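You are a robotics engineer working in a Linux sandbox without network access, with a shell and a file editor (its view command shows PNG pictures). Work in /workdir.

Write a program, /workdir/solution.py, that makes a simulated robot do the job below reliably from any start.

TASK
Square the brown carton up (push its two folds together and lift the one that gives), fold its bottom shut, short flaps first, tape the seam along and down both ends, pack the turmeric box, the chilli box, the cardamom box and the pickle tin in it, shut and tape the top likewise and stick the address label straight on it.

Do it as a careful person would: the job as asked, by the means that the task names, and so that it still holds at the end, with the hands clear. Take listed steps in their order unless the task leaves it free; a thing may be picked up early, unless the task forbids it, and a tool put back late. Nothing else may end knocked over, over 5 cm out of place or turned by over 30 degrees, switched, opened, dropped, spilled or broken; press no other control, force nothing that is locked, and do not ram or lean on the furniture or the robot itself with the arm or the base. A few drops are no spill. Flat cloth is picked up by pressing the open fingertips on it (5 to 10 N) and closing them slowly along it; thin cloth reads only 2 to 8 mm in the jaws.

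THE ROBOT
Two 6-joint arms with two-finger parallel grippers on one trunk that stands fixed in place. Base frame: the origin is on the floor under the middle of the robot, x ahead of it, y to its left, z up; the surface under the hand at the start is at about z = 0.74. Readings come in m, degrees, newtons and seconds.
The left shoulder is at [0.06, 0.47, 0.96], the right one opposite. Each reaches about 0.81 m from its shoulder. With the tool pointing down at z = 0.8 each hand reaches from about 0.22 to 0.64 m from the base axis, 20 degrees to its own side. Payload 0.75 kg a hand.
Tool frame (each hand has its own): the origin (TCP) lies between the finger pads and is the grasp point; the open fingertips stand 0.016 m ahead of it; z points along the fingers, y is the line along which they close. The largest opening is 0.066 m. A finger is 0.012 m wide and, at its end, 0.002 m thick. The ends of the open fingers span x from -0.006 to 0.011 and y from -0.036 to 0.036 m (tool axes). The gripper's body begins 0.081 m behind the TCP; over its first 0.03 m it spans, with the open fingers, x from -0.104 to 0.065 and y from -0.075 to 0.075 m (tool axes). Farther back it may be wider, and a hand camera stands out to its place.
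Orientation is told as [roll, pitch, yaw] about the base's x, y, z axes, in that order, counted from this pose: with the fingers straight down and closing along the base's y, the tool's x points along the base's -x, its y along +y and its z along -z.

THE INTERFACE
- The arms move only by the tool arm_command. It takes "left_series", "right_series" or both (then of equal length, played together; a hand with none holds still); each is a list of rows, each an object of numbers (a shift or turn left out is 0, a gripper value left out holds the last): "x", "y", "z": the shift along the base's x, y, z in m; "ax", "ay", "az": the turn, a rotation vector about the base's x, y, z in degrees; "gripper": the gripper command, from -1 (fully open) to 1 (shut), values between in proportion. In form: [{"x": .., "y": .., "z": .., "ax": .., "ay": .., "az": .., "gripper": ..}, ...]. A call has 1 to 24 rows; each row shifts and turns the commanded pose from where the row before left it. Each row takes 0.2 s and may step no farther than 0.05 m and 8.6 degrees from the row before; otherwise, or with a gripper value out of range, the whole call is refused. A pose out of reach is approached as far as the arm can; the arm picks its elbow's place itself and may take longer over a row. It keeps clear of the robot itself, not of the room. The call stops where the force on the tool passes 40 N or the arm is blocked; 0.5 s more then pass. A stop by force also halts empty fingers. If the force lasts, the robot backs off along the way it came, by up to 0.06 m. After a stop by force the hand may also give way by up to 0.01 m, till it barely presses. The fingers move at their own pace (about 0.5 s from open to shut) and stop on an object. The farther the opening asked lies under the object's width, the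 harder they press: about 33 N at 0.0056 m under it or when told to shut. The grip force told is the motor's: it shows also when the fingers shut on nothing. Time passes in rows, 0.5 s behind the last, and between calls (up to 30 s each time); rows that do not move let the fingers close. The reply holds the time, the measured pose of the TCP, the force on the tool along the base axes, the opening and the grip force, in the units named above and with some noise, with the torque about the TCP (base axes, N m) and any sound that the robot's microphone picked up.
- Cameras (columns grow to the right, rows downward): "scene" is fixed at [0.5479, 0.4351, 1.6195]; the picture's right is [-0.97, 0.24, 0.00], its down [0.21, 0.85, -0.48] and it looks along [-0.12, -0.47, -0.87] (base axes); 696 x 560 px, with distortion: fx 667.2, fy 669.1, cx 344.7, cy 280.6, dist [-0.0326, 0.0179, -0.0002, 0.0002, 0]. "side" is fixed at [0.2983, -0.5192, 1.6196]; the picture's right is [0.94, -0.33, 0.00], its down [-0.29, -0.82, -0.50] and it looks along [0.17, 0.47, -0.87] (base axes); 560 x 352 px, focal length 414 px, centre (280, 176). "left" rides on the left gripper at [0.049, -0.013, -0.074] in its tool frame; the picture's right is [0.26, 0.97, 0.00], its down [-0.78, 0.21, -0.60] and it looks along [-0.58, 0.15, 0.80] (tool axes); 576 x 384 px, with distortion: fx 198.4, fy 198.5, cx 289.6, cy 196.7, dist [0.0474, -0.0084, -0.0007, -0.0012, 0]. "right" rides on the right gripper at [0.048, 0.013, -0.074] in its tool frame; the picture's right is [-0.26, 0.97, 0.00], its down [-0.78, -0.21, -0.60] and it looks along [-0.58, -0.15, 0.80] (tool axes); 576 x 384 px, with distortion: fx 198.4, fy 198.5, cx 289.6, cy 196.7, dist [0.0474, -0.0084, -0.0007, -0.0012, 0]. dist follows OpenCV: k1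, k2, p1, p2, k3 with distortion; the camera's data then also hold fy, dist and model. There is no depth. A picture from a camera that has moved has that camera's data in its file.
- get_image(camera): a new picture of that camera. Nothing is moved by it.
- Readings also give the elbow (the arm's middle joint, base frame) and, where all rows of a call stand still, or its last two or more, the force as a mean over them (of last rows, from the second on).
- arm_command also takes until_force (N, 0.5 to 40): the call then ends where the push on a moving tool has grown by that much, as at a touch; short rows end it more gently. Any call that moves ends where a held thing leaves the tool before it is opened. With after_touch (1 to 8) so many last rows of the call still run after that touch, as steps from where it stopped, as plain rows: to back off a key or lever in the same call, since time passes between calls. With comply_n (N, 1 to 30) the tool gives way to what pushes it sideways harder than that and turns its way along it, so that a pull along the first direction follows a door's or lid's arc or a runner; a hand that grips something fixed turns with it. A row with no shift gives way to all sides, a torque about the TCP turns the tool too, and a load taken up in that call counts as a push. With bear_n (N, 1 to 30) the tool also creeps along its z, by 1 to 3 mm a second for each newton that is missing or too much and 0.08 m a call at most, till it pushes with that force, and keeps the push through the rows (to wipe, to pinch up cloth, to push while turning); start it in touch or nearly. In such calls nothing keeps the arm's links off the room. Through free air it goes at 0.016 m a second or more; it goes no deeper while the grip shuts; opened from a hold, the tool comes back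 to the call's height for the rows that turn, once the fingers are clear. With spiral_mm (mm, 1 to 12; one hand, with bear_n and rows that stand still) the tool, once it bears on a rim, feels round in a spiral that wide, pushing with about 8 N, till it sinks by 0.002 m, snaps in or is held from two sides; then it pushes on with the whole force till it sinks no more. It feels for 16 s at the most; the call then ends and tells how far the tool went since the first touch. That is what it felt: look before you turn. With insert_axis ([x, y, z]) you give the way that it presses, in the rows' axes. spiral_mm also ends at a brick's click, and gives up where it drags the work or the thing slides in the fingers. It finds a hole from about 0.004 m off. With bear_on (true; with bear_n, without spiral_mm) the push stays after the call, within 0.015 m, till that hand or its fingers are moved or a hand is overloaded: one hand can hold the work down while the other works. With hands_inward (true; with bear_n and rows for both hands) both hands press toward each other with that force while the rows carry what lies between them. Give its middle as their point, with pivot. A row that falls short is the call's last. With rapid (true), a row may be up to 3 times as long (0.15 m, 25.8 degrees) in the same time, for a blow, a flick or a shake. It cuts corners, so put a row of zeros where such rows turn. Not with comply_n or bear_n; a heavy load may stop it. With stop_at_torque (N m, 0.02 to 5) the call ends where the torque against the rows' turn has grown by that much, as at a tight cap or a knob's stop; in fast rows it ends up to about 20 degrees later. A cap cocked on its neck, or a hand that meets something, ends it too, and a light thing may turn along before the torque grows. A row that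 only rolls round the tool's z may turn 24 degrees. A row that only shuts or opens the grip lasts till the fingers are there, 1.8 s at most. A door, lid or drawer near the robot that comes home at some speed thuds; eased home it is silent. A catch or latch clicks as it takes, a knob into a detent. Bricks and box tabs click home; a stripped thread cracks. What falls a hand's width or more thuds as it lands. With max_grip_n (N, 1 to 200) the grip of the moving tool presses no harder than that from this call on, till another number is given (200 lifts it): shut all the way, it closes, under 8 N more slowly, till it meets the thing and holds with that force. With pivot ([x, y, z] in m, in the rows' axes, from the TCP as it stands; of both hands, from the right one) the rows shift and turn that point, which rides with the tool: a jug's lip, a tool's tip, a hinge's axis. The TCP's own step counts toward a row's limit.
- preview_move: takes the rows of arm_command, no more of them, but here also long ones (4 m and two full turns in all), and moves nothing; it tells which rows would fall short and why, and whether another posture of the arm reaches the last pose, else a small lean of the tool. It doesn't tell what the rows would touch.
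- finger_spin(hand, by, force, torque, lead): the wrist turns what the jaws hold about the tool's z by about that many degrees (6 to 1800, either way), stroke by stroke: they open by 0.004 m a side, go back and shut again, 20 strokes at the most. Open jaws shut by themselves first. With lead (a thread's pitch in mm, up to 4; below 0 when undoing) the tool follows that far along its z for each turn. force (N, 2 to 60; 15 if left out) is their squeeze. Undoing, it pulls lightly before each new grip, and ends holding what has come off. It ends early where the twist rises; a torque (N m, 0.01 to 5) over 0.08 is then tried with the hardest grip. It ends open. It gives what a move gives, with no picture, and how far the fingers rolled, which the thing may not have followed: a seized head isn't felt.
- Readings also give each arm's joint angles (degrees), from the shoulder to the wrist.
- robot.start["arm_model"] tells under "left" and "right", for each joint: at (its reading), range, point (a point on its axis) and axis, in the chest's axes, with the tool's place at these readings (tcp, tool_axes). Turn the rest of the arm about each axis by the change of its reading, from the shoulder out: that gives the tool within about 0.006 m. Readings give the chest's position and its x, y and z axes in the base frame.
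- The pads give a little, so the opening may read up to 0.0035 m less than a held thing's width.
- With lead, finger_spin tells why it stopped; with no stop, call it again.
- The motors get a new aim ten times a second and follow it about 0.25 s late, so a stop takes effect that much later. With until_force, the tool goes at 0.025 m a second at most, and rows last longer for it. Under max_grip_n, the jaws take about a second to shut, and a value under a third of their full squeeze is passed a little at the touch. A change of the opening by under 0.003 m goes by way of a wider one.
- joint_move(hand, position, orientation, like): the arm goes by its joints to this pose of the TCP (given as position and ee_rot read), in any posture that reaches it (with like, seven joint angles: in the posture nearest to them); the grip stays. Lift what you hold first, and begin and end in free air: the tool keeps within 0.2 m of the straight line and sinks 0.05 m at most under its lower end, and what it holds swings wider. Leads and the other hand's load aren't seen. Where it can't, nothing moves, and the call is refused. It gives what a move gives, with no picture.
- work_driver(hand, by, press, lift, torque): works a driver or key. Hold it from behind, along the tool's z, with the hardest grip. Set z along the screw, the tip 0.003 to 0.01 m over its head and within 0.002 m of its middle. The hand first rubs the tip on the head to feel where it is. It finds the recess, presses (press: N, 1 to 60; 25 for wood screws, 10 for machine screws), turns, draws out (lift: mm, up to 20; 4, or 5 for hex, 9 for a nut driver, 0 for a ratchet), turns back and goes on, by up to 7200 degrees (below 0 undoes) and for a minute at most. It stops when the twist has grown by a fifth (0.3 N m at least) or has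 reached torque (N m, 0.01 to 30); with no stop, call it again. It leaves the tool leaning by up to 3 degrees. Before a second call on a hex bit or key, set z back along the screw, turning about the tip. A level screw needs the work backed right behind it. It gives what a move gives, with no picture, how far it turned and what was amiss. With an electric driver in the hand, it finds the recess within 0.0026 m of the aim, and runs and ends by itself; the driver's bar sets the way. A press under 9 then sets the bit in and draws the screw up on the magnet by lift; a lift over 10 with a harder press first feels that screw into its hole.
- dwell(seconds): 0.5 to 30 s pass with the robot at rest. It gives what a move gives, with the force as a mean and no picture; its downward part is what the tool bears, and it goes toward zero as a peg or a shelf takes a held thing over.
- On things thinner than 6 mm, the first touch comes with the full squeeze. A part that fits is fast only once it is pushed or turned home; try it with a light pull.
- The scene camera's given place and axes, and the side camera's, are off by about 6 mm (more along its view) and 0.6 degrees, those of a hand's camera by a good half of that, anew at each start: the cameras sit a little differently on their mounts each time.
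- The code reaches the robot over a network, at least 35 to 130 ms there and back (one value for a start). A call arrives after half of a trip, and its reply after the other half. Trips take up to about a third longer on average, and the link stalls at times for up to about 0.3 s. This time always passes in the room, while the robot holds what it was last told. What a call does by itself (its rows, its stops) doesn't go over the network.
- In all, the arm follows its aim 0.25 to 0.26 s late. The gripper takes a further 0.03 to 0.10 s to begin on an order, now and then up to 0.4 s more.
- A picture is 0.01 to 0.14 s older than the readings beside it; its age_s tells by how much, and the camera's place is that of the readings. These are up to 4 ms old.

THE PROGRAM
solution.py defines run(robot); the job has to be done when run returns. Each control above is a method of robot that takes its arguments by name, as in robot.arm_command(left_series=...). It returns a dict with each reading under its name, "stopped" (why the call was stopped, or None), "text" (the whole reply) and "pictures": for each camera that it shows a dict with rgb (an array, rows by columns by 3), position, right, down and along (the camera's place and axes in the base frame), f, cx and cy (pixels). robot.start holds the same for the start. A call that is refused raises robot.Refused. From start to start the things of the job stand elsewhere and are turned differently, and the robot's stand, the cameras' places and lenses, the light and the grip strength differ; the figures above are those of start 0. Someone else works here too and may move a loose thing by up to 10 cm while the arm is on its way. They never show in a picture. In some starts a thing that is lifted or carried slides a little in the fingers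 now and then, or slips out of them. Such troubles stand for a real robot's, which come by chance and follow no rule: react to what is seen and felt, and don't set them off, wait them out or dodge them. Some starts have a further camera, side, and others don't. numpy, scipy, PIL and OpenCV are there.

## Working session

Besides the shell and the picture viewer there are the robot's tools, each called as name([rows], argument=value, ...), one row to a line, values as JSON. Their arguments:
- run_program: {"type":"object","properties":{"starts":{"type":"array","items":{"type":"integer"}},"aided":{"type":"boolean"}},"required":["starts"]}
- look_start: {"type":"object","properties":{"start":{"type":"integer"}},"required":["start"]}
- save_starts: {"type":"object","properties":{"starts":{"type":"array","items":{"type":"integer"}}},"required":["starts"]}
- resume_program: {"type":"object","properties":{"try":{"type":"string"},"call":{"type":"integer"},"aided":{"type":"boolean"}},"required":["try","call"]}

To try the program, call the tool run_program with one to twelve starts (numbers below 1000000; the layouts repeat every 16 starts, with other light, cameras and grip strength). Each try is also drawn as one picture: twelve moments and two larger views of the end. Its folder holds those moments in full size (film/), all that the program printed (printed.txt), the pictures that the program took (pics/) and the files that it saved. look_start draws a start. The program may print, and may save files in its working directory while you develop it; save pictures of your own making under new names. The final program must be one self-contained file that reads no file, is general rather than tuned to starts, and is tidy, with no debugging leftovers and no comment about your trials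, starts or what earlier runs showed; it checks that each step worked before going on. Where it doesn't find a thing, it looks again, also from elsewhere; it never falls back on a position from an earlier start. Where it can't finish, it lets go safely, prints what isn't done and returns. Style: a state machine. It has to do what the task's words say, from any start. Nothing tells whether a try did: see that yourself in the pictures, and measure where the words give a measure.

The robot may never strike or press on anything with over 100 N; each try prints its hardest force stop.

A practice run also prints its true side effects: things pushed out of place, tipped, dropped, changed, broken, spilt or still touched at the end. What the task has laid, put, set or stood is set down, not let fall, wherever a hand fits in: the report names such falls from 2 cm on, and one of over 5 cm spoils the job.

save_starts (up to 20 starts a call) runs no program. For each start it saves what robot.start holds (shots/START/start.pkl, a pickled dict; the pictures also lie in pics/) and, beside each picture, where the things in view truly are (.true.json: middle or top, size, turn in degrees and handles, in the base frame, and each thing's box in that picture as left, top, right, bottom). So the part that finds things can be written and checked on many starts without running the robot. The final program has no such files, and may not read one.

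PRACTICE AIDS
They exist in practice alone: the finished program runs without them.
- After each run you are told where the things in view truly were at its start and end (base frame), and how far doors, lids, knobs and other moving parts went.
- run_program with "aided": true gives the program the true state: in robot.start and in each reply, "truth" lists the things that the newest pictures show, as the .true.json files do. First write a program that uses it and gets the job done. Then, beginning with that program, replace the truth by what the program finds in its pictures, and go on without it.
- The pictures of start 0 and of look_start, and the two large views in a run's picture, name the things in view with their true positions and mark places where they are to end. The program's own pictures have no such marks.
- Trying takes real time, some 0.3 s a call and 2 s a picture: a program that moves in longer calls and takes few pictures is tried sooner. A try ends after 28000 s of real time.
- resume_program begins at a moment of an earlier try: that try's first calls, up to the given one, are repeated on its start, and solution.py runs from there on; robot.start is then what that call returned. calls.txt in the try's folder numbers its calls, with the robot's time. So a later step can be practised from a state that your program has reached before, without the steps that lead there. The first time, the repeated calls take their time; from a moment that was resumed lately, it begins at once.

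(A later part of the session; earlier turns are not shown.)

run_program(starts=[60,62,63,64,65,66,67,70,72,74,75,77], aided=true)

```text
start 60: the program ran to its end; ended at 1218 s after 791 calls; force stops 0; side effects: none; picture: runs/073_start60/film.png
truly, at the start (base frame, m): turmeric box middle [0.336, -0.058, 0.757], turned -23.0 degrees; brown carton inside top [0.401, -0.235, 0.828], turned -90.0 degrees; chilli box middle [0.376, 0.054, 0.757], turned -87.0 degrees; cardamom box middle [0.472, -0.069, 0.755], turned 82.0 degrees; pickle tin middle [0.397, 0.166, 0.761], turned 62.0 degrees; address label middle [0.566, 0.015, 0.815], turned -90.0 degrees; brown carton front bottom flap middle [0.352, -0.235, 0.742], turned to 0.0 degrees (shut 90.0, open 0.0); brown carton left bottom flap middle [0.356, -0.2, 0.749], turned to 0.0 degrees (shut 90.0, open 0.0); brown carton left wall middle [0.446, -0.2, 0.749], turned to 2.0 degrees (shut 90.0, open 0.0); brown carton back bottom flap middle [0.352, -0.405, 0.752], turned to 0.0 degrees (shut 90.0, open 0.0); brown carton back wall middle [0.446, -0.405, 0.752], turned to 178.0 degrees (shut 90.0, open 0.0); brown carton right bottom flap middle [0.356, -0.44, 0.745], turned to -0.0 degrees (shut 90.0, open 0.0); brown carton right wall middle [0.446, -0.44, 0.745], turned to 2.0 degrees (shut 90.0, open 0.0); brown carton front top flap middle [0.54, -0.235, 0.742], turned to 0.0 degrees (shut 90.0, open 0.0); brown carton left top flap middle [0.536, -0.2, 0.749], turned to 0.0 degrees (shut 90.0, open 0.0); brown carton back top flap middle [0.54, -0.405, 0.752], turned to 0.0 degrees (shut 90.0, open 0.0)
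truly, at the end (base frame, m): brown carton middle [0.51, -0.097, 0.792], turned -63.0 degrees; address label middle [0.392, -0.145, 0.845], turned -155.0 degrees; brown carton right top flap middle [0.469, -0.21, 0.838], turned to 90.9 degrees (shut 90.0, open 0.0); brown carton back top flap middle [0.397, -0.162, 0.843], turned to 90.2 degrees (shut 90.0, open 0.0)
truly, parts that move: brown carton front bottom flap turns from 90 (shut) to 0 (open) degrees: 0 at the start, 0 to 90.3 on the way, 90 at the end; brown carton left bottom flap turns from 90 (shut) to 0 (open) degrees: 0 at the start, 0 to 94.2 on the way, 89.7 at the end; brown carton left wall turns from 90 (shut) to 0 (open) degrees: 2 at the start, 2 to 135 on the way, 87.7 at the end; brown carton back bottom flap turns from 90 (shut) to 0 (open) degrees: 0 at the start, 0 to 90.3 on the way, 90 at the end; brown carton back wall turns from 90 (shut) to 0 (open) degrees: 178 at the start, 45 to 178 on the way, 92.3 at the end; brown carton right bottom flap turns from 90 (shut) to 0 (open) degrees: -0 at the start, -0 to 172 on the way, 89.7 at the end; brown carton right wall turns from 90 (shut) to 0 (open) degrees: 2 at the start, 2 to 135 on the way, 87.7 at the end; brown carton front top flap turns from 90 (shut) to 0 (open) degrees: 0 at the start, -0.6 to 90.3 on the way, 90.2 at the end
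Trouble in tape: a move leads out of reach.
No tape on the left end and the seam.
The job is done.

start 62: the program ran to its end; ended at 1108 s after 775 calls; force stops 0; side effects: none; picture: runs/073_start62/film.png
truly, at the start (base frame, m): turmeric box middle [0.373, 0.025, 0.757], turned 98.0 degrees; brown carton inside top [0.406, -0.213, 0.828], turned -75.0 degrees; chilli box middle [0.344, 0.161, 0.757], turned -138.0 degrees; cardamom box middle [0.48, 0.088, 0.755], turned -82.0 degrees; pickle tin middle [0.521, 0.216, 0.761], turned -166.0 degrees; address label middle [0.621, 0.057, 0.815], turned -119.0 degrees; brown carton left bottom flap middle [0.353, -0.191, 0.749], turned to 0.0 degrees (shut 90.0, open 0.0); brown carton front bottom flap middle [0.359, -0.226, 0.742], turned to 0.0 degrees (shut 90.0, open 0.0); brown carton left wall middle [0.44, -0.168, 0.749], turned to 2.0 degrees (shut 90.0, open 0.0); brown carton left top flap middle [0.527, -0.144, 0.749], turned to 0.0 degrees (shut 90.0, open 0.0); brown carton front top flap middle [0.54, -0.177, 0.742], turned to 0.0 degrees (shut 90.0, open 0.0); brown carton back bottom flap middle [0.403, -0.39, 0.752], turned to 0.0 degrees (shut 90.0, open 0.0); brown carton back wall middle [0.494, -0.366, 0.752], turned to 178.0 degrees (shut 90.0, open 0.0); brown carton right bottom flap middle [0.416, -0.423, 0.745], turned to -0.0 degrees (shut 90.0, open 0.0)
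truly, at the end (base frame, m): brown carton middle [0.512, -0.105, 0.792], turned -64.0 degrees; address label middle [0.403, -0.162, 0.845], turned -152.0 degrees; brown carton right top flap middle [0.469, -0.216, 0.837], turned to 92.8 degrees (shut 90.0, open 0.0); brown carton back top flap middle [0.397, -0.166, 0.843], turned to 90.2 degrees (shut 90.0, open 0.0)
truly, parts that move: brown carton left bottom flap turns from 90 (shut) to 0 (open) degrees: 0 at the start, 0 to 94.3 on the way, 89.7 at the end; brown carton front bottom flap turns from 90 (shut) to 0 (open) degrees: 0 at the start, -0.1 to 90.3 on the way, 90.1 at the end; brown carton left wall turns from 90 (shut) to 0 (open) degrees: 2 at the start, 2 to 135 on the way, 88.5 at the end; brown carton left top flap turns from 90 (shut) to 0 (open) degrees: 0 at the start, 0 to 94.6 on the way, 89.9 at the end; brown carton front top flap turns from 90 (shut) to 0 (open) degrees: 0 at the start, -0.2 to 90.3 on the way, 90.2 at the end; brown carton back bottom flap turns from 90 (shut) to 0 (open) degrees: 0 at the start, -1.3 to 90.3 on the way, 90.1 at the end; brown carton back wall turns from 90 (shut) to 0 (open) degrees: 178 at the start, 45 to 178 on the way, 91.5 at the end; brown carton right bottom flap turns from 90 (shut) to 0 (open) degrees: -0 at the start, -0 to 172 on the way, 89.7 at the end
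Trouble in pack: the right arm was stopped on its way.
The job is done.

start 63: the program ran to its end; ended at 939 s after 620 calls; force stops 0; side effects: none; picture: runs/073_start63/film.png
truly, at the start (base frame, m): brown carton middle [0.403, -0.124, 0.742], turned -78.0 degrees; turmeric box middle [0.382, 0.075, 0.757], turned 25.0 degrees; brown carton inside top [0.359, -0.133, 0.828], turned -78.0 degrees; chilli box middle [0.39, 0.241, 0.757], turned -168.0 degrees; cardamom box middle [0.561, 0.114, 0.755], turned 73.0 degrees; pickle tin middle [0.496, 0.277, 0.761], turned -88.0 degrees; address label middle [0.593, 0.255, 0.815], turned -94.0 degrees; brown carton left bottom flap middle [0.308, -0.108, 0.749], turned to 0.0 degrees (shut 90.0, open 0.0); brown carton front bottom flap middle [0.311, -0.143, 0.742], turned to 0.0 degrees (shut 90.0, open 0.0); brown carton left wall middle [0.396, -0.09, 0.749], turned to 2.0 degrees (shut 90.0, open 0.0); brown carton back bottom flap middle [0.345, -0.31, 0.752], turned to 0.0 degrees (shut 90.0, open 0.0); brown carton left top flap middle [0.484, -0.072, 0.749], turned to 0.0 degrees (shut 90.0, open 0.0); brown carton back wall middle [0.437, -0.291, 0.752], turned to 178.0 degrees (shut 90.0, open 0.0); brown carton front top flap middle [0.495, -0.105, 0.742], turned to 0.0 degrees (shut 90.0, open 0.0); label feeder middle [0.619, 0.253, 0.777], turned -94.0 degrees; brown carton right bottom flap middle [0.356, -0.343, 0.745], turned to -0.0 degrees (shut 90.0, open 0.0)
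truly, at the end (base frame, m): brown carton middle [0.516, -0.102, 0.792], turned -64.0 degrees; address label middle [0.403, -0.161, 0.845], turned -153.0 degrees; brown carton right top flap middle [0.472, -0.214, 0.838], turned to 91.2 degrees (shut 90.0, open 0.0); brown carton back top flap middle [0.401, -0.164, 0.843], turned to 90.2 degrees (shut 90.0, open 0.0)
truly, parts that move: brown carton left bottom flap turns from 90 (shut) to 0 (open) degrees: 0 at the start, 0 to 94.2 on the way, 89.7 at the end; brown carton front bottom flap turns from 90 (shut) to 0 (open) degrees: 0 at the start, -0.3 to 90.3 on the way, 90 at the end; brown carton left wall turns from 90 (shut) to 0 (open) degrees: 2 at the start, 2 to 135 on the way, 88.2 at the end; brown carton back bottom flap turns from 90 (shut) to 0 (open) degrees: 0 at the start, 0 to 90.3 on the way, 90 at the end; brown carton left top flap turns from 90 (shut) to 0 (open) degrees: 0 at the start, 0 to 94.6 on the way, 89.9 at the end; brown carton back wall turns from 90 (shut) to 0 (open) degrees: 178 at the start, 45 to 178 on the way, 91.8 at the end; brown carton front top flap turns from 90 (shut) to 0 (open) degrees: 0 at the start, -0.5 to 90.3 on the way, 90.2 at the end; brown carton right bottom flap turns from 90 (shut) to 0 (open) degrees: -0 at the start, -0 to 172 on the way, 89.7 at the end
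The job is done.

start 64: the program ran to its end; ended at 1250 s after 857 calls; force stops 0; side effects: none; picture: runs/073_start64/film.png
truly, at the start (base frame, m): brown carton middle [0.446, -0.085, 0.742], turned -90.0 degrees; turmeric box middle [0.313, 0.108, 0.757], turned -90.0 degrees; brown carton inside top [0.401, -0.085, 0.828], turned -90.0 degrees; chilli box middle [0.371, 0.229, 0.757], turned -142.0 degrees; cardamom box middle [0.453, 0.101, 0.755], turned 70.0 degrees; pickle tin middle [0.473, 0.26, 0.761], turned 174.0 degrees; address label middle [0.566, 0.165, 0.815], turned -90.0 degrees; brown carton left bottom flap middle [0.356, -0.05, 0.749], turned to 0.0 degrees (shut 90.0, open 0.0); brown carton front bottom flap middle [0.352, -0.085, 0.742], turned to 0.0 degrees (shut 90.0, open 0.0); brown carton left wall middle [0.446, -0.05, 0.749], turned to 2.0 degrees (shut 90.0, open 0.0); brown carton back bottom flap middle [0.352, -0.255, 0.752], turned to 0.0 degrees (shut 90.0, open 0.0); brown carton back wall middle [0.446, -0.255, 0.752], turned to 178.0 degrees (shut 90.0, open 0.0); brown carton right bottom flap middle [0.356, -0.29, 0.745], turned to -0.0 degrees (shut 90.0, open 0.0); brown carton left top flap middle [0.536, -0.05, 0.749], turned to 0.0 degrees (shut 90.0, open 0.0); brown carton front top flap middle [0.54, -0.085, 0.742], turned to 0.0 degrees (shut 90.0, open 0.0); brown carton right wall middle [0.446, -0.29, 0.745], turned to 2.0 degrees (shut 90.0, open 0.0)
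truly, at the end (base frame, m): brown carton middle [0.505, -0.103, 0.792], turned -65.0 degrees; address label middle [0.391, -0.162, 0.845], turned -155.0 degrees; brown carton right top flap middle [0.459, -0.215, 0.839], turned to 90.8 degrees (shut 90.0, open 0.0); brown carton back top flap middle [0.389, -0.164, 0.843], turned to 90.1 degrees (shut 90.0, open 0.0); red tape gun middle [0.456, -0.506, 0.769], turned 9.0 degrees
truly, parts that move: brown carton left bottom flap turns from 90 (shut) to 0 (open) degrees: 0 at the start, 0 to 94.7 on the way, 89.7 at the end; brown carton front bottom flap turns from 90 (shut) to 0 (open) degrees: 0 at the start, -0.6 to 90.3 on the way, 90 at the end; brown carton left wall turns from 90 (shut) to 0 (open) degrees: 2 at the start, 2 to 135 on the way, 87.8 at the end; brown carton back bottom flap turns from 90 (shut) to 0 (open) degrees: 0 at the start, -0.8 to 90.3 on the way, 90 at the end; brown carton back wall turns from 90 (shut) to 0 (open) degrees: 178 at the start, 45 to 178 on the way, 92.2 at the end; brown carton right bottom flap turns from 90 (shut) to 0 (open) degrees: -0 at the start, -0 to 172 on the way, 89.7 at the end; brown carton left top flap turns from 90 (shut) to 0 (open) degrees: 0 at the start, 0 to 94.5 on the way, 89.9 at the end; brown carton front top flap turns from 90 (shut) to 0 (open) degrees: 0 at the start, -1.2 to 90.3 on the way, 90.2 at the end
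No tape on the left end.
Trouble in tape: a move was stopped.
No tape on the left end.
The job is done.

start 65: the program ran to its end; ended at 986 s after 722 calls; force stops 0; side effects: none; picture: runs/073_start65/film.png
truly, at the start (base frame, m): brown carton middle [0.46, -0.231, 0.742], turned -92.0 degrees; turmeric box middle [0.382, 0.225, 0.757], turned -31.0 degrees; brown carton inside top [0.415, -0.229, 0.828], turned -92.0 degrees; chilli box middle [0.388, 0.072, 0.757], turned 30.0 degrees; cardamom box middle [0.539, 0.222, 0.755], turned 149.0 degrees; pickle tin middle [0.383, -0.047, 0.761], turned 126.0 degrees; address label middle [0.578, 0.038, 0.815], turned -89.0 degrees; brown carton left bottom flap middle [0.371, -0.192, 0.749], turned to 0.0 degrees (shut 90.0, open 0.0); brown carton front bottom flap middle [0.366, -0.227, 0.742], turned to 0.0 degrees (shut 90.0, open 0.0); brown carton left wall middle [0.461, -0.195, 0.749], turned to 2.0 degrees (shut 90.0, open 0.0); brown carton back bottom flap middle [0.359, -0.397, 0.752], turned to 0.0 degrees (shut 90.0, open 0.0); brown carton back wall middle [0.453, -0.4, 0.752], turned to 178.0 degrees (shut 90.0, open 0.0); brown carton left top flap middle [0.551, -0.199, 0.749], turned to 0.0 degrees (shut 90.0, open 0.0); brown carton right bottom flap middle [0.362, -0.432, 0.745], turned to -0.0 degrees (shut 90.0, open 0.0); brown carton front top flap middle [0.554, -0.234, 0.742], turned to 0.0 degrees (shut 90.0, open 0.0); brown carton right wall middle [0.452, -0.436, 0.745], turned to 2.0 degrees (shut 90.0, open 0.0)
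truly, at the end (base frame, m): brown carton middle [0.515, -0.105, 0.792], turned -65.0 degrees; address label middle [0.405, -0.16, 0.845], turned -156.0 degrees; brown carton right top flap middle [0.47, -0.216, 0.838], turned to 91.2 degrees (shut 90.0, open 0.0); brown carton back top flap middle [0.4, -0.166, 0.843], turned to 90.2 degrees (shut 90.0, open 0.0)
truly, parts that move: brown carton left bottom flap turns from 90 (shut) to 0 (open) degrees: 0 at the start, 0 to 93.9 on the way, 89.7 at the end; brown carton front bottom flap turns from 90 (shut) to 0 (open) degrees: 0 at the start, -0.7 to 90.3 on the way, 90 at the end; brown carton left wall turns from 90 (shut) to 0 (open) degrees: 2 at the start, 2 to 135 on the way, 87.7 at the end; brown carton back bottom flap turns from 90 (shut) to 0 (open) degrees: 0 at the start, 0 to 90.3 on the way, 90 at the end; brown carton back wall turns from 90 (shut) to 0 (open) degrees: 178 at the start, 45 to 178 on the way, 92.3 at the end; brown carton left top flap turns from 90 (shut) to 0 (open) degrees: 0 at the start, 0 to 94.3 on the way, 90 at the end; brown carton right bottom flap turns from 90 (shut) to 0 (open) degrees: -0 at the start, -0 to 172 on the way, 89.7 at the end; brown carton front top flap turns from 90 (shut) to 0 (open) degrees: 0 at the start, -1.1 to 90.3 on the way, 90.2 at the end
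The job is done.

start 66: the program ran to its end; ended at 510 s after 340 calls; force stops 0; side effects: none; picture: runs/073_start66/film.png
truly, at the start (base frame, m): brown carton middle [0.496, -0.185, 0.742], turned -90.0 degrees; turmeric box middle [0.35, -0.007, 0.757], turned 166.0 degrees; brown carton inside top [0.451, -0.185, 0.828], turned -90.0 degrees; chilli box middle [0.399, 0.149, 0.757], turned -157.0 degrees; cardamom box middle [0.501, 0.02, 0.755], turned -80.0 degrees; pickle tin middle [0.51, 0.212, 0.761], turned 25.0 degrees; address label middle [0.616, 0.065, 0.815], turned -90.0 degrees; brown carton left bottom flap middle [0.406, -0.15, 0.749], turned to 0.0 degrees (shut 90.0, open 0.0); brown carton front bottom flap middle [0.402, -0.185, 0.742], turned to 0.0 degrees (shut 90.0, open 0.0); brown carton left wall middle [0.496, -0.15, 0.749], turned to 2.0 degrees (shut 90.0, open 0.0); brown carton back bottom flap middle [0.402, -0.355, 0.752], turned to 0.0 degrees (shut 90.0, open 0.0); brown carton right bottom flap middle [0.406, -0.39, 0.745], turned to -0.0 degrees (shut 90.0, open 0.0); brown carton back wall middle [0.496, -0.355, 0.752], turned to 178.0 degrees (shut 90.0, open 0.0); brown carton left top flap middle [0.586, -0.15, 0.749], turned to 0.0 degrees (shut 90.0, open 0.0); brown carton front top flap middle [0.59, -0.185, 0.742], turned to 0.0 degrees (shut 90.0, open 0.0); brown carton right wall middle [0.496, -0.39, 0.745], turned to 2.0 degrees (shut 90.0, open 0.0)
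truly, at the end (base frame, m): brown carton middle [0.334, -0.234, 0.876], turned -62.0 degrees; turmeric box middle [0.35, 0.245, 0.757], turned 166.0 degrees; brown carton inside top [0.411, -0.193, 0.921], turned -62.0 degrees; chilli box middle [0.399, 0.149, 0.757], turned -157.0 degrees; cardamom box middle [0.501, 0.02, 0.755], turned -80.0 degrees; pickle tin middle [0.51, 0.212, 0.761], turned 25.0 degrees; address label middle [0.616, 0.065, 0.815], turned -90.0 degrees; brown carton front bottom flap middle [0.365, -0.218, 0.953], turned to 53.0 degrees (shut 90.0, open 0.0); brown carton right bottom flap middle [0.451, -0.265, 0.923], turned to 90.5 degrees (shut 90.0, open 0.0); brown carton right wall middle [0.469, -0.304, 0.876], turned to 87.8 degrees (shut 90.0, open 0.0); brown carton back bottom flap middle [0.46, -0.175, 0.953], turned to 53.4 degrees (shut 90.0, open 0.0); brown carton left bottom flap middle [0.374, -0.127, 0.924], turned to 88.9 degrees (shut 90.0, open 0.0); brown carton right top flap middle [0.469, -0.303, 0.787], turned to 1.5 degrees (shut 90.0, open 0.0); brown carton front top flap middle [0.335, -0.234, 0.783], turned to 0.9 degrees (shut 90.0, open 0.0); brown carton back wall middle [0.491, -0.159, 0.876], turned to 92.2 degrees (shut 90.0, open 0.0)
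truly, parts that move: brown carton left bottom flap turns from 90 (shut) to 0 (open) degrees: 0 at the start, 0 to 94.5 on the way, 88.9 at the end; brown carton front bottom flap turns from 90 (shut) to 0 (open) degrees: 0 at the start, 0 to 90.3 on the way, 53 at the end; brown carton left wall turns from 90 (shut) to 0 (open) degrees: 2 at the start, 2 to 135 on the way, 87.8 at the end; brown carton back bottom flap turns from 90 (shut) to 0 (open) degrees: 0 at the start, 0 to 90.3 on the way, 53.4 at the end; brown carton right bottom flap turns from 90 (shut) to 0 (open) degrees: -0 at the start, -0 to 172 on the way, 90.5 at the end; brown carton back wall turns from 90 (shut) to 0 (open) degrees: 178 at the start, 45 to 178 on the way, 92.2 at the end; brown carton left top flap turns from 90 (shut) to 0 (open) degrees: 0 at the start, 0 to 0 on the way, 0 at the end; brown carton front top flap turns from 90 (shut) to 0 (open) degrees: 0 at the start, 0 to 1.5 on the way, 0.9 at the end
Trouble in tape: the right arm was stopped on its way.
Trouble in fetch_gun: the right arm has no way to the gun.
Trouble in fetch_gun: the right arm has no way to the gun.
halted

start 67: the program ran to its end; ended at 1091 s after 763 calls; force stops 1, the hardest at 62 N; side effects: pa gun on the floor; pa carton back top is still touched; pa carton front top is still touched; picture: runs/073_start67/film.png
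truly, at the start (base frame, m): brown carton middle [0.509, -0.007, 0.742], turned -90.0 degrees; turmeric box middle [0.318, 0.113, 0.757], turned -31.0 degrees; brown carton inside top [0.464, -0.007, 0.828], turned -90.0 degrees; chilli box middle [0.377, 0.314, 0.757], turned -90.0 degrees; cardamom box middle [0.412, 0.184, 0.755], turned -91.0 degrees; pickle tin middle [0.616, 0.351, 0.761], turned -14.0 degrees; address label middle [0.539, 0.225, 0.815], turned -91.0 degrees; brown carton front bottom flap middle [0.415, -0.007, 0.742], turned to 0.0 degrees (shut 90.0, open 0.0); brown carton left bottom flap middle [0.419, 0.028, 0.749], turned to 0.0 degrees (shut 90.0, open 0.0); brown carton back bottom flap middle [0.417, -0.177, 0.752], turned to 0.0 degrees (shut 90.0, open 0.0); brown carton right bottom flap middle [0.421, -0.212, 0.745], turned to -0.0 degrees (shut 90.0, open 0.0); brown carton left wall middle [0.509, 0.028, 0.749], turned to 2.0 degrees (shut 90.0, open 0.0); brown carton back wall middle [0.511, -0.177, 0.752], turned to 178.0 degrees (shut 90.0, open 0.0); brown carton right wall middle [0.511, -0.212, 0.745], turned to 2.0 degrees (shut 90.0, open 0.0); label feeder middle [0.565, 0.225, 0.777], turned -91.0 degrees; brown carton left top flap middle [0.599, 0.029, 0.749], turned to 0.0 degrees (shut 90.0, open 0.0)
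truly, at the end (base frame, m): brown carton middle [0.51, -0.102, 0.792], turned -63.0 degrees; address label middle [0.539, 0.225, 0.815], turned -91.0 degrees; brown carton left top flap middle [0.396, -0.073, 0.839], turned to 90.0 degrees (shut 90.0, open 0.0); brown carton left wall middle [0.376, -0.034, 0.792], turned to 89.9 degrees (shut 90.0, open 0.0); brown carton front top flap middle [0.471, -0.122, 0.843], turned to 90.3 degrees (shut 90.0, open 0.0); brown carton back top flap middle [0.394, -0.163, 0.843], turned to 90.3 degrees (shut 90.0, open 0.0); brown carton back wall middle [0.355, -0.183, 0.792], turned to 90.1 degrees (shut 90.0, open 0.0); brown carton right top flap middle [0.469, -0.212, 0.839], turned to 90.7 degrees (shut 90.0, open 0.0); brown carton right wall middle [0.489, -0.251, 0.792], turned to 89.9 degrees (shut 90.0, open 0.0); label feeder middle [0.565, 0.225, 0.777], turned -91.0 degrees; carton leaflet middle [0.81, -0.102, 0.873], turned -89.0 degrees
truly, parts that move: brown carton front bottom flap turns from 90 (shut) to 0 (open) degrees: 0 at the start, -0.9 to 90.3 on the way, 90 at the end; brown carton left bottom flap turns from 90 (shut) to 0 (open) degrees: 0 at the start, 0 to 94.7 on the way, 89.7 at the end; brown carton back bottom flap turns from 90 (shut) to 0 (open) degrees: 0 at the start, -0.7 to 90.3 on the way, 90 at the end; brown carton right bottom flap turns from 90 (shut) to 0 (open) degrees: -0 at the start, -0 to 172 on the way, 89.7 at the end; brown carton left wall turns from 90 (shut) to 0 (open) degrees: 2 at the start, 2 to 135 on the way, 89.9 at the end; brown carton back wall turns from 90 (shut) to 0 (open) degrees: 178 at the start, 45 to 178 on the way, 90.1 at the end; brown carton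 right wall turns from 90 (shut) to 0 (open) degrees: 2 at the start, 2 to 135 on the way, 89.9 at the end; brown carton left top flap turns from 90 (shut) to 0 (open) degrees: 0 at the start, 0 to 94.2 on the way, 90 at the end
Trouble in tape: the tape gun does not sit in the jaws.
Trouble in recover: a move was stopped.
Trouble in tape: a move was stopped.
Trouble in tape: the tape gun was not found.
Trouble in tape: the tape gun was not found.
halted

start 70: the program ran to its end; ended at 1247 s after 838 calls; force stops 0; side effects: none; picture: runs/073_start70/film.png
truly, at the start (base frame, m): brown carton middle [0.46, -0.08, 0.742], turned -82.0 degrees; turmeric box middle [0.381, 0.138, 0.757], turned 131.0 degrees; brown carton inside top [0.416, -0.086, 0.828], turned -82.0 degrees; chilli box middle [0.406, 0.301, 0.757], turned 102.0 degrees; cardamom box middle [0.531, 0.131, 0.755], turned 35.0 degrees; pickle tin middle [0.506, 0.305, 0.761], turned -105.0 degrees; address label middle [0.602, 0.286, 0.815], turned -79.0 degrees; brown carton left bottom flap middle [0.366, -0.057, 0.749], turned to 0.0 degrees (shut 90.0, open 0.0); brown carton front bottom flap middle [0.367, -0.093, 0.742], turned to 0.0 degrees (shut 90.0, open 0.0); brown carton left wall middle [0.455, -0.046, 0.749], turned to 2.0 degrees (shut 90.0, open 0.0); brown carton back bottom flap middle [0.389, -0.261, 0.752], turned to 0.0 degrees (shut 90.0, open 0.0); brown carton left top flap middle [0.544, -0.034, 0.749], turned to 0.0 degrees (shut 90.0, open 0.0); brown carton front top flap middle [0.553, -0.068, 0.742], turned to 0.0 degrees (shut 90.0, open 0.0); brown carton back wall middle [0.482, -0.249, 0.752], turned to 178.0 degrees (shut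 90.0, open 0.0); brown carton right bottom flap middle [0.397, -0.295, 0.745], turned to -0.0 degrees (shut 90.0, open 0.0); label feeder middle [0.628, 0.291, 0.777], turned -79.0 degrees
truly, at the end (base frame, m): brown carton middle [0.514, -0.105, 0.792], turned -64.0 degrees; address label middle [0.397, -0.165, 0.845], turned -154.0 degrees; brown carton right top flap middle [0.47, -0.217, 0.836], turned to 94.4 degrees (shut 90.0, open 0.0); brown carton back top flap middle [0.399, -0.166, 0.843], turned to 90.1 degrees (shut 90.0, open 0.0)
truly, parts that move: brown carton left bottom flap turns from 90 (shut) to 0 (open) degrees: 0 at the start, 0 to 94.5 on the way, 89.7 at the end; brown carton front bottom flap turns from 90 (shut) to 0 (open) degrees: 0 at the start, -0.1 to 90.3 on the way, 90 at the end; brown carton left wall turns from 90 (shut) to 0 (open) degrees: 2 at the start, 2 to 135 on the way, 88.4 at the end; brown carton back bottom flap turns from 90 (shut) to 0 (open) degrees: 0 at the start, -0.4 to 90.3 on the way, 90 at the end; brown carton left top flap turns from 90 (shut) to 0 (open) degrees: 0 at the start, 0 to 94.5 on the way, 89.9 at the end; brown carton front top flap turns from 90 (shut) to 0 (open) degrees: 0 at the start, 0 to 90.3 on the way, 90.2 at the end; brown carton back wall turns from 90 (shut) to 0 (open) degrees: 178 at the start, 45 to 178 on the way, 91.6 at the end; brown carton right bottom flap turns from 90 (shut) to 0 (open) degrees: -0 at the start, -0 to 172 on the way, 89.7 at the end
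The tape gun has turned in the jaws.
Trouble in tape: the tape gun's place is out of reach.
Trouble in pack: a move was stopped.
Trouble in tape: the tape gun does not sit in the jaws.
The job is done.

start 72: the program ran to its end; ended at 938 s after 669 calls; force stops 0; side effects: none; picture: runs/073_start72/film.png
truly, at the start (base frame, m): brown carton middle [0.482, -0.207, 0.742], turned -96.0 degrees; turmeric box middle [0.327, 0.05, 0.757], turned -159.0 degrees; brown carton inside top [0.438, -0.202, 0.828], turned -96.0 degrees; chilli box middle [0.321, 0.176, 0.757], turned 78.0 degrees; cardamom box middle [0.462, -0.011, 0.755], turned 115.0 degrees; pickle tin middle [0.481, 0.164, 0.761], turned 77.0 degrees; address label middle [0.572, 0.027, 0.815], turned -100.0 degrees; brown carton left bottom flap middle [0.397, -0.162, 0.749], turned to 0.0 degrees (shut 90.0, open 0.0); brown carton front bottom flap middle [0.389, -0.197, 0.742], turned to 0.0 degrees (shut 90.0, open 0.0); brown carton left wall middle [0.486, -0.172, 0.749], turned to 2.0 degrees (shut 90.0, open 0.0); brown carton back bottom flap middle [0.37, -0.366, 0.752], turned to 0.0 degrees (shut 90.0, open 0.0); label feeder middle [0.598, 0.023, 0.777], turned -100.0 degrees; brown carton left top flap middle [0.575, -0.182, 0.749], turned to 0.0 degrees (shut 90.0, open 0.0); brown carton back wall middle [0.463, -0.376, 0.752], turned to 178.0 degrees (shut 90.0, open 0.0); brown carton front top flap middle [0.575, -0.218, 0.742], turned to 0.0 degrees (shut 90.0, open 0.0); brown carton back top flap middle [0.556, -0.387, 0.752], turned to -0.1 degrees (shut 90.0, open 0.0)
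truly, at the end (base frame, m): brown carton middle [0.514, -0.099, 0.792], turned -63.0 degrees; address label middle [0.397, -0.161, 0.845], turned -155.0 degrees; brown carton right top flap middle [0.473, -0.21, 0.838], turned to 91.5 degrees (shut 90.0, open 0.0); brown carton back top flap middle [0.399, -0.16, 0.843], turned to 90.2 degrees (shut 90.0, open 0.0)
truly, parts that move: brown carton left bottom flap turns from 90 (shut) to 0 (open) degrees: 0 at the start, 0 to 94.4 on the way, 89.7 at the end; brown carton front bottom flap turns from 90 (shut) to 0 (open) degrees: 0 at the start, 0 to 90.3 on the way, 90 at the end; brown carton left wall turns from 90 (shut) to 0 (open) degrees: 2 at the start, 2 to 135 on the way, 89.3 at the end; brown carton back bottom flap turns from 90 (shut) to 0 (open) degrees: 0 at the start, -1 to 90.3 on the way, 90 at the end; brown carton left top flap turns from 90 (shut) to 0 (open) degrees: 0 at the start, 0 to 94.7 on the way, 89.9 at the end; brown carton back wall turns from 90 (shut) to 0 (open) degrees: 178 at the start, 45 to 178 on the way, 90.7 at the end; brown carton front top flap turns from 90 (shut) to 0 (open) degrees: 0 at the start, 0 to 90.3 on the way, 90.2 at the end; brown carton back top flap turns from 90 (shut) to 0 (open) degrees: -0.1 at the start, -0.7 to 90.3 on the way, 90.2 at the end
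The job is done.

start 74: the program ran to its end; ended at 1161 s after 791 calls; force stops 0; side effects: pa carton left top is still touched; picture: runs/073_start74/film.png
truly, at the start (base frame, m): brown carton middle [0.39, -0.167, 0.742], turned -80.0 degrees; turmeric box middle [0.323, 0.042, 0.757], turned 47.0 degrees; brown carton inside top [0.346, -0.174, 0.828], turned -80.0 degrees; chilli box middle [0.364, 0.286, 0.757], turned 94.0 degrees; cardamom box middle [0.481, 0.057, 0.755], turned -59.0 degrees; pickle tin middle [0.34, 0.173, 0.761], turned -124.0 degrees; address label middle [0.621, 0.108, 0.815], turned -113.0 degrees; brown carton left bottom flap middle [0.295, -0.148, 0.749], turned to 0.0 degrees (shut 90.0, open 0.0); brown carton front bottom flap middle [0.298, -0.183, 0.742], turned to 0.0 degrees (shut 90.0, open 0.0); brown carton left wall middle [0.384, -0.132, 0.749], turned to 2.0 degrees (shut 90.0, open 0.0); brown carton left top flap middle [0.473, -0.116, 0.749], turned to 0.0 degrees (shut 90.0, open 0.0); brown carton front top flap middle [0.483, -0.15, 0.742], turned to 0.0 degrees (shut 90.0, open 0.0); brown carton back bottom flap middle [0.327, -0.35, 0.752], turned to 0.0 degrees (shut 90.0, open 0.0); brown carton back wall middle [0.42, -0.334, 0.752], turned to 178.0 degrees (shut 90.0, open 0.0); brown carton right bottom flap middle [0.337, -0.384, 0.745], turned to -0.0 degrees (shut 90.0, open 0.0); brown carton right wall middle [0.426, -0.369, 0.745], turned to 2.0 degrees (shut 90.0, open 0.0)
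truly, at the end (base frame, m): brown carton middle [0.517, -0.101, 0.792], turned -65.0 degrees; turmeric box middle [0.456, -0.07, 0.764], turned 115.0 degrees; pickle tin middle [0.401, -0.173, 0.766], turned -76.0 degrees; address label middle [0.621, 0.108, 0.815], turned -113.0 degrees; brown carton left top flap middle [0.407, -0.068, 0.836], turned to 93.9 degrees (shut 90.0, open 0.0); brown carton left wall middle [0.388, -0.029, 0.792], turned to 88.5 degrees (shut 90.0, open 0.0); brown carton front top flap middle [0.518, -0.101, 0.886], turned to -1.4 degrees (shut 90.0, open 0.0); brown carton right top flap middle [0.472, -0.212, 0.846], turned to 81.3 degrees (shut 90.0, open 0.0); brown carton right wall middle [0.491, -0.25, 0.792], turned to 88.5 degrees (shut 90.0, open 0.0); brown carton back top flap middle [0.362, -0.178, 0.886], turned to 0.0 degrees (shut 90.0, open 0.0); brown carton back wall middle [0.362, -0.178, 0.792], turned to 91.5 degrees (shut 90.0, open 0.0); brown carton right bottom flap middle [0.472, -0.212, 0.745], turned to 89.7 degrees (shut 90.0, open 0.0); carton leaflet middle [0.701, -0.217, 0.873], turned -88.0 degrees; label feeder middle [0.645, 0.098, 0.777], turned -113.0 degrees; red tape gun middle [0.495, -0.574, 0.769], turned 19.0 degrees
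truly, parts that move: brown carton left bottom flap turns from 90 (shut) to 0 (open) degrees: 0 at the start, 0 to 94.2 on the way, 89.7 at the end; brown carton front bottom flap turns from 90 (shut) to 0 (open) degrees: 0 at the start, 0 to 90.3 on the way, 90 at the end; brown carton left wall turns from 90 (shut) to 0 (open) degrees: 2 at the start, 2 to 135 on the way, 88.5 at the end; brown carton left top flap turns from 90 (shut) to 0 (open) degrees: 0 at the start, 0 to 94.4 on the way, 93.9 at the end; brown carton front top flap turns from 90 (shut) to 0 (open) degrees: 0 at the start, -1.8 to 2.1 on the way, -1.4 at the end; brown carton back bottom flap turns from 90 (shut) to 0 (open) degrees: 0 at the start, -1.2 to 90.3 on the way, 90 at the end; brown carton back wall turns from 90 (shut) to 0 (open) degrees: 178 at the start, 45 to 178 on the way, 91.5 at the end; brown carton right bottom flap turns from 90 (shut) to 0 (open) degrees: -0 at the start, -0 to 172 on the way, 89.7 at the end
Trouble in shut: the right short flap is not creased.
Trouble in shut: the right short flap is not creased.
Trouble in shut: the right short flap is not creased.
Trouble in shut: the right short flap is not creased.
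Trouble in shut: the right short flap is not creased.
Trouble in shut: the right short flap is not creased.
halted

start 75: the program ran to its end; ended at 967 s after 641 calls; force stops 0; side effects: none; picture: runs/073_start75/film.png
truly, at the start (base frame, m): brown carton middle [0.446, -0.085, 0.742], turned -90.0 degrees; turmeric box middle [0.285, 0.101, 0.757], turned -86.0 degrees; brown carton inside top [0.401, -0.085, 0.828], turned -90.0 degrees; chilli box middle [0.465, 0.156, 0.757], turned -125.0 degrees; cardamom box middle [0.471, 0.298, 0.755], turned 8.0 degrees; pickle tin middle [0.367, 0.317, 0.761], turned -64.0 degrees; address label middle [0.566, 0.165, 0.815], turned -90.0 degrees; brown carton left bottom flap middle [0.356, -0.05, 0.749], turned to 0.0 degrees (shut 90.0, open 0.0); brown carton front bottom flap middle [0.352, -0.085, 0.742], turned to 0.0 degrees (shut 90.0, open 0.0); label feeder middle [0.592, 0.165, 0.777], turned -90.0 degrees; brown carton back bottom flap middle [0.352, -0.255, 0.752], turned to 0.0 degrees (shut 90.0, open 0.0); brown carton left wall middle [0.446, -0.05, 0.749], turned to 2.0 degrees (shut 90.0, open 0.0); brown carton back wall middle [0.446, -0.255, 0.752], turned to 178.0 degrees (shut 90.0, open 0.0); brown carton right bottom flap middle [0.356, -0.29, 0.745], turned to -0.0 degrees (shut 90.0, open 0.0); brown carton right wall middle [0.446, -0.29, 0.745], turned to 2.0 degrees (shut 90.0, open 0.0); brown carton left top flap middle [0.536, -0.05, 0.749], turned to 0.0 degrees (shut 90.0, open 0.0)
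truly, at the end (base frame, m): brown carton middle [0.517, -0.107, 0.792], turned -63.0 degrees; address label middle [0.403, -0.165, 0.845], turned -153.0 degrees; brown carton right top flap middle [0.475, -0.216, 0.838], turned to 91.2 degrees (shut 90.0, open 0.0); red tape gun middle [0.453, -0.506, 0.769], turned 9.0 degrees; brown carton back top flap middle [0.4, -0.166, 0.843], turned to 90.3 degrees (shut 90.0, open 0.0)
truly, parts that move: brown carton left bottom flap turns from 90 (shut) to 0 (open) degrees: 0 at the start, 0 to 94.5 on the way, 89.7 at the end; brown carton front bottom flap turns from 90 (shut) to 0 (open) degrees: 0 at the start, 0 to 90.3 on the way, 90 at the end; brown carton back bottom flap turns from 90 (shut) to 0 (open) degrees: 0 at the start, -0.7 to 90.3 on the way, 90 at the end; brown carton left wall turns from 90 (shut) to 0 (open) degrees: 2 at the start, 2 to 135 on the way, 89.8 at the end; brown carton back wall turns from 90 (shut) to 0 (open) degrees: 178 at the start, 45 to 178 on the way, 90.2 at the end; brown carton right bottom flap turns from 90 (shut) to 0 (open) degrees: -0 at the start, -0 to 172 on the way, 89.7 at the end; brown carton right wall turns from 90 (shut) to 0 (open) degrees: 2 at the start, 2 to 135 on the way, 89.8 at the end; brown carton left top flap turns from 90 (shut) to 0 (open) degrees: 0 at the start, 0 to 94.8 on the way, 90 at the end
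The job is done.

start 77: the program ran to its end; ended at 977 s after 663 calls; force stops 0; side effects: none; picture: runs/073_start77/film.png
truly, at the start (base frame, m): brown carton middle [0.462, -0.131, 0.742], turned -91.0 degrees; turmeric box middle [0.346, 0.12, 0.757], turned 4.0 degrees; brown carton inside top [0.418, -0.131, 0.828], turned -91.0 degrees; chilli box middle [0.375, 0.249, 0.757], turned 23.0 degrees; cardamom box middle [0.474, 0.049, 0.755], turned -159.0 degrees; pickle tin middle [0.548, 0.3, 0.761], turned 117.0 degrees; address label middle [0.582, 0.139, 0.815], turned -82.0 degrees; brown carton left bottom flap middle [0.373, -0.095, 0.749], turned to 0.0 degrees (shut 90.0, open 0.0); brown carton front bottom flap middle [0.368, -0.13, 0.742], turned to 0.0 degrees (shut 90.0, open 0.0); brown carton left wall middle [0.463, -0.096, 0.749], turned to 2.0 degrees (shut 90.0, open 0.0); brown carton back bottom flap middle [0.366, -0.3, 0.752], turned to 0.0 degrees (shut 90.0, open 0.0); brown carton left top flap middle [0.553, -0.097, 0.749], turned to 0.0 degrees (shut 90.0, open 0.0); brown carton front top flap middle [0.556, -0.132, 0.742], turned to 0.0 degrees (shut 90.0, open 0.0); brown carton back wall middle [0.46, -0.301, 0.752], turned to 178.0 degrees (shut 90.0, open 0.0); brown carton back top flap middle [0.554, -0.302, 0.752], turned to 0.0 degrees (shut 90.0, open 0.0); label feeder middle [0.607, 0.143, 0.777], turned -82.0 degrees
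truly, at the end (base frame, m): brown carton middle [0.512, -0.1, 0.792], turned -64.0 degrees; address label middle [0.4, -0.165, 0.845], turned -152.0 degrees; brown carton right top flap middle [0.47, -0.212, 0.838], turned to 91.3 degrees (shut 90.0, open 0.0); brown carton back top flap middle [0.398, -0.163, 0.843], turned to 90.2 degrees (shut 90.0, open 0.0)
truly, parts that move: brown carton left bottom flap turns from 90 (shut) to 0 (open) degrees: 0 at the start, 0 to 94.4 on the way, 89.7 at the end; brown carton front bottom flap turns from 90 (shut) to 0 (open) degrees: 0 at the start, 0 to 90.3 on the way, 90 at the end; brown carton left wall turns from 90 (shut) to 0 (open) degrees: 2 at the start, 2 to 135 on the way, 87.9 at the end; brown carton back bottom flap turns from 90 (shut) to 0 (open) degrees: 0 at the start, 0 to 90.3 on the way, 90.1 at the end; brown carton left top flap turns from 90 (shut) to 0 (open) degrees: 0 at the start, 0 to 94.4 on the way, 90 at the end; brown carton front top flap turns from 90 (shut) to 0 (open) degrees: 0 at the start, 0 to 90.3 on the way, 90.2 at the end; brown carton back wall turns from 90 (shut) to 0 (open) degrees: 178 at the start, 45 to 178 on the way, 92.1 at the end; brown carton back top flap turns from 90 (shut) to 0 (open) degrees: 0 at the start, -0.3 to 90.3 on the way, 90.2 at the end
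The job is done.
```

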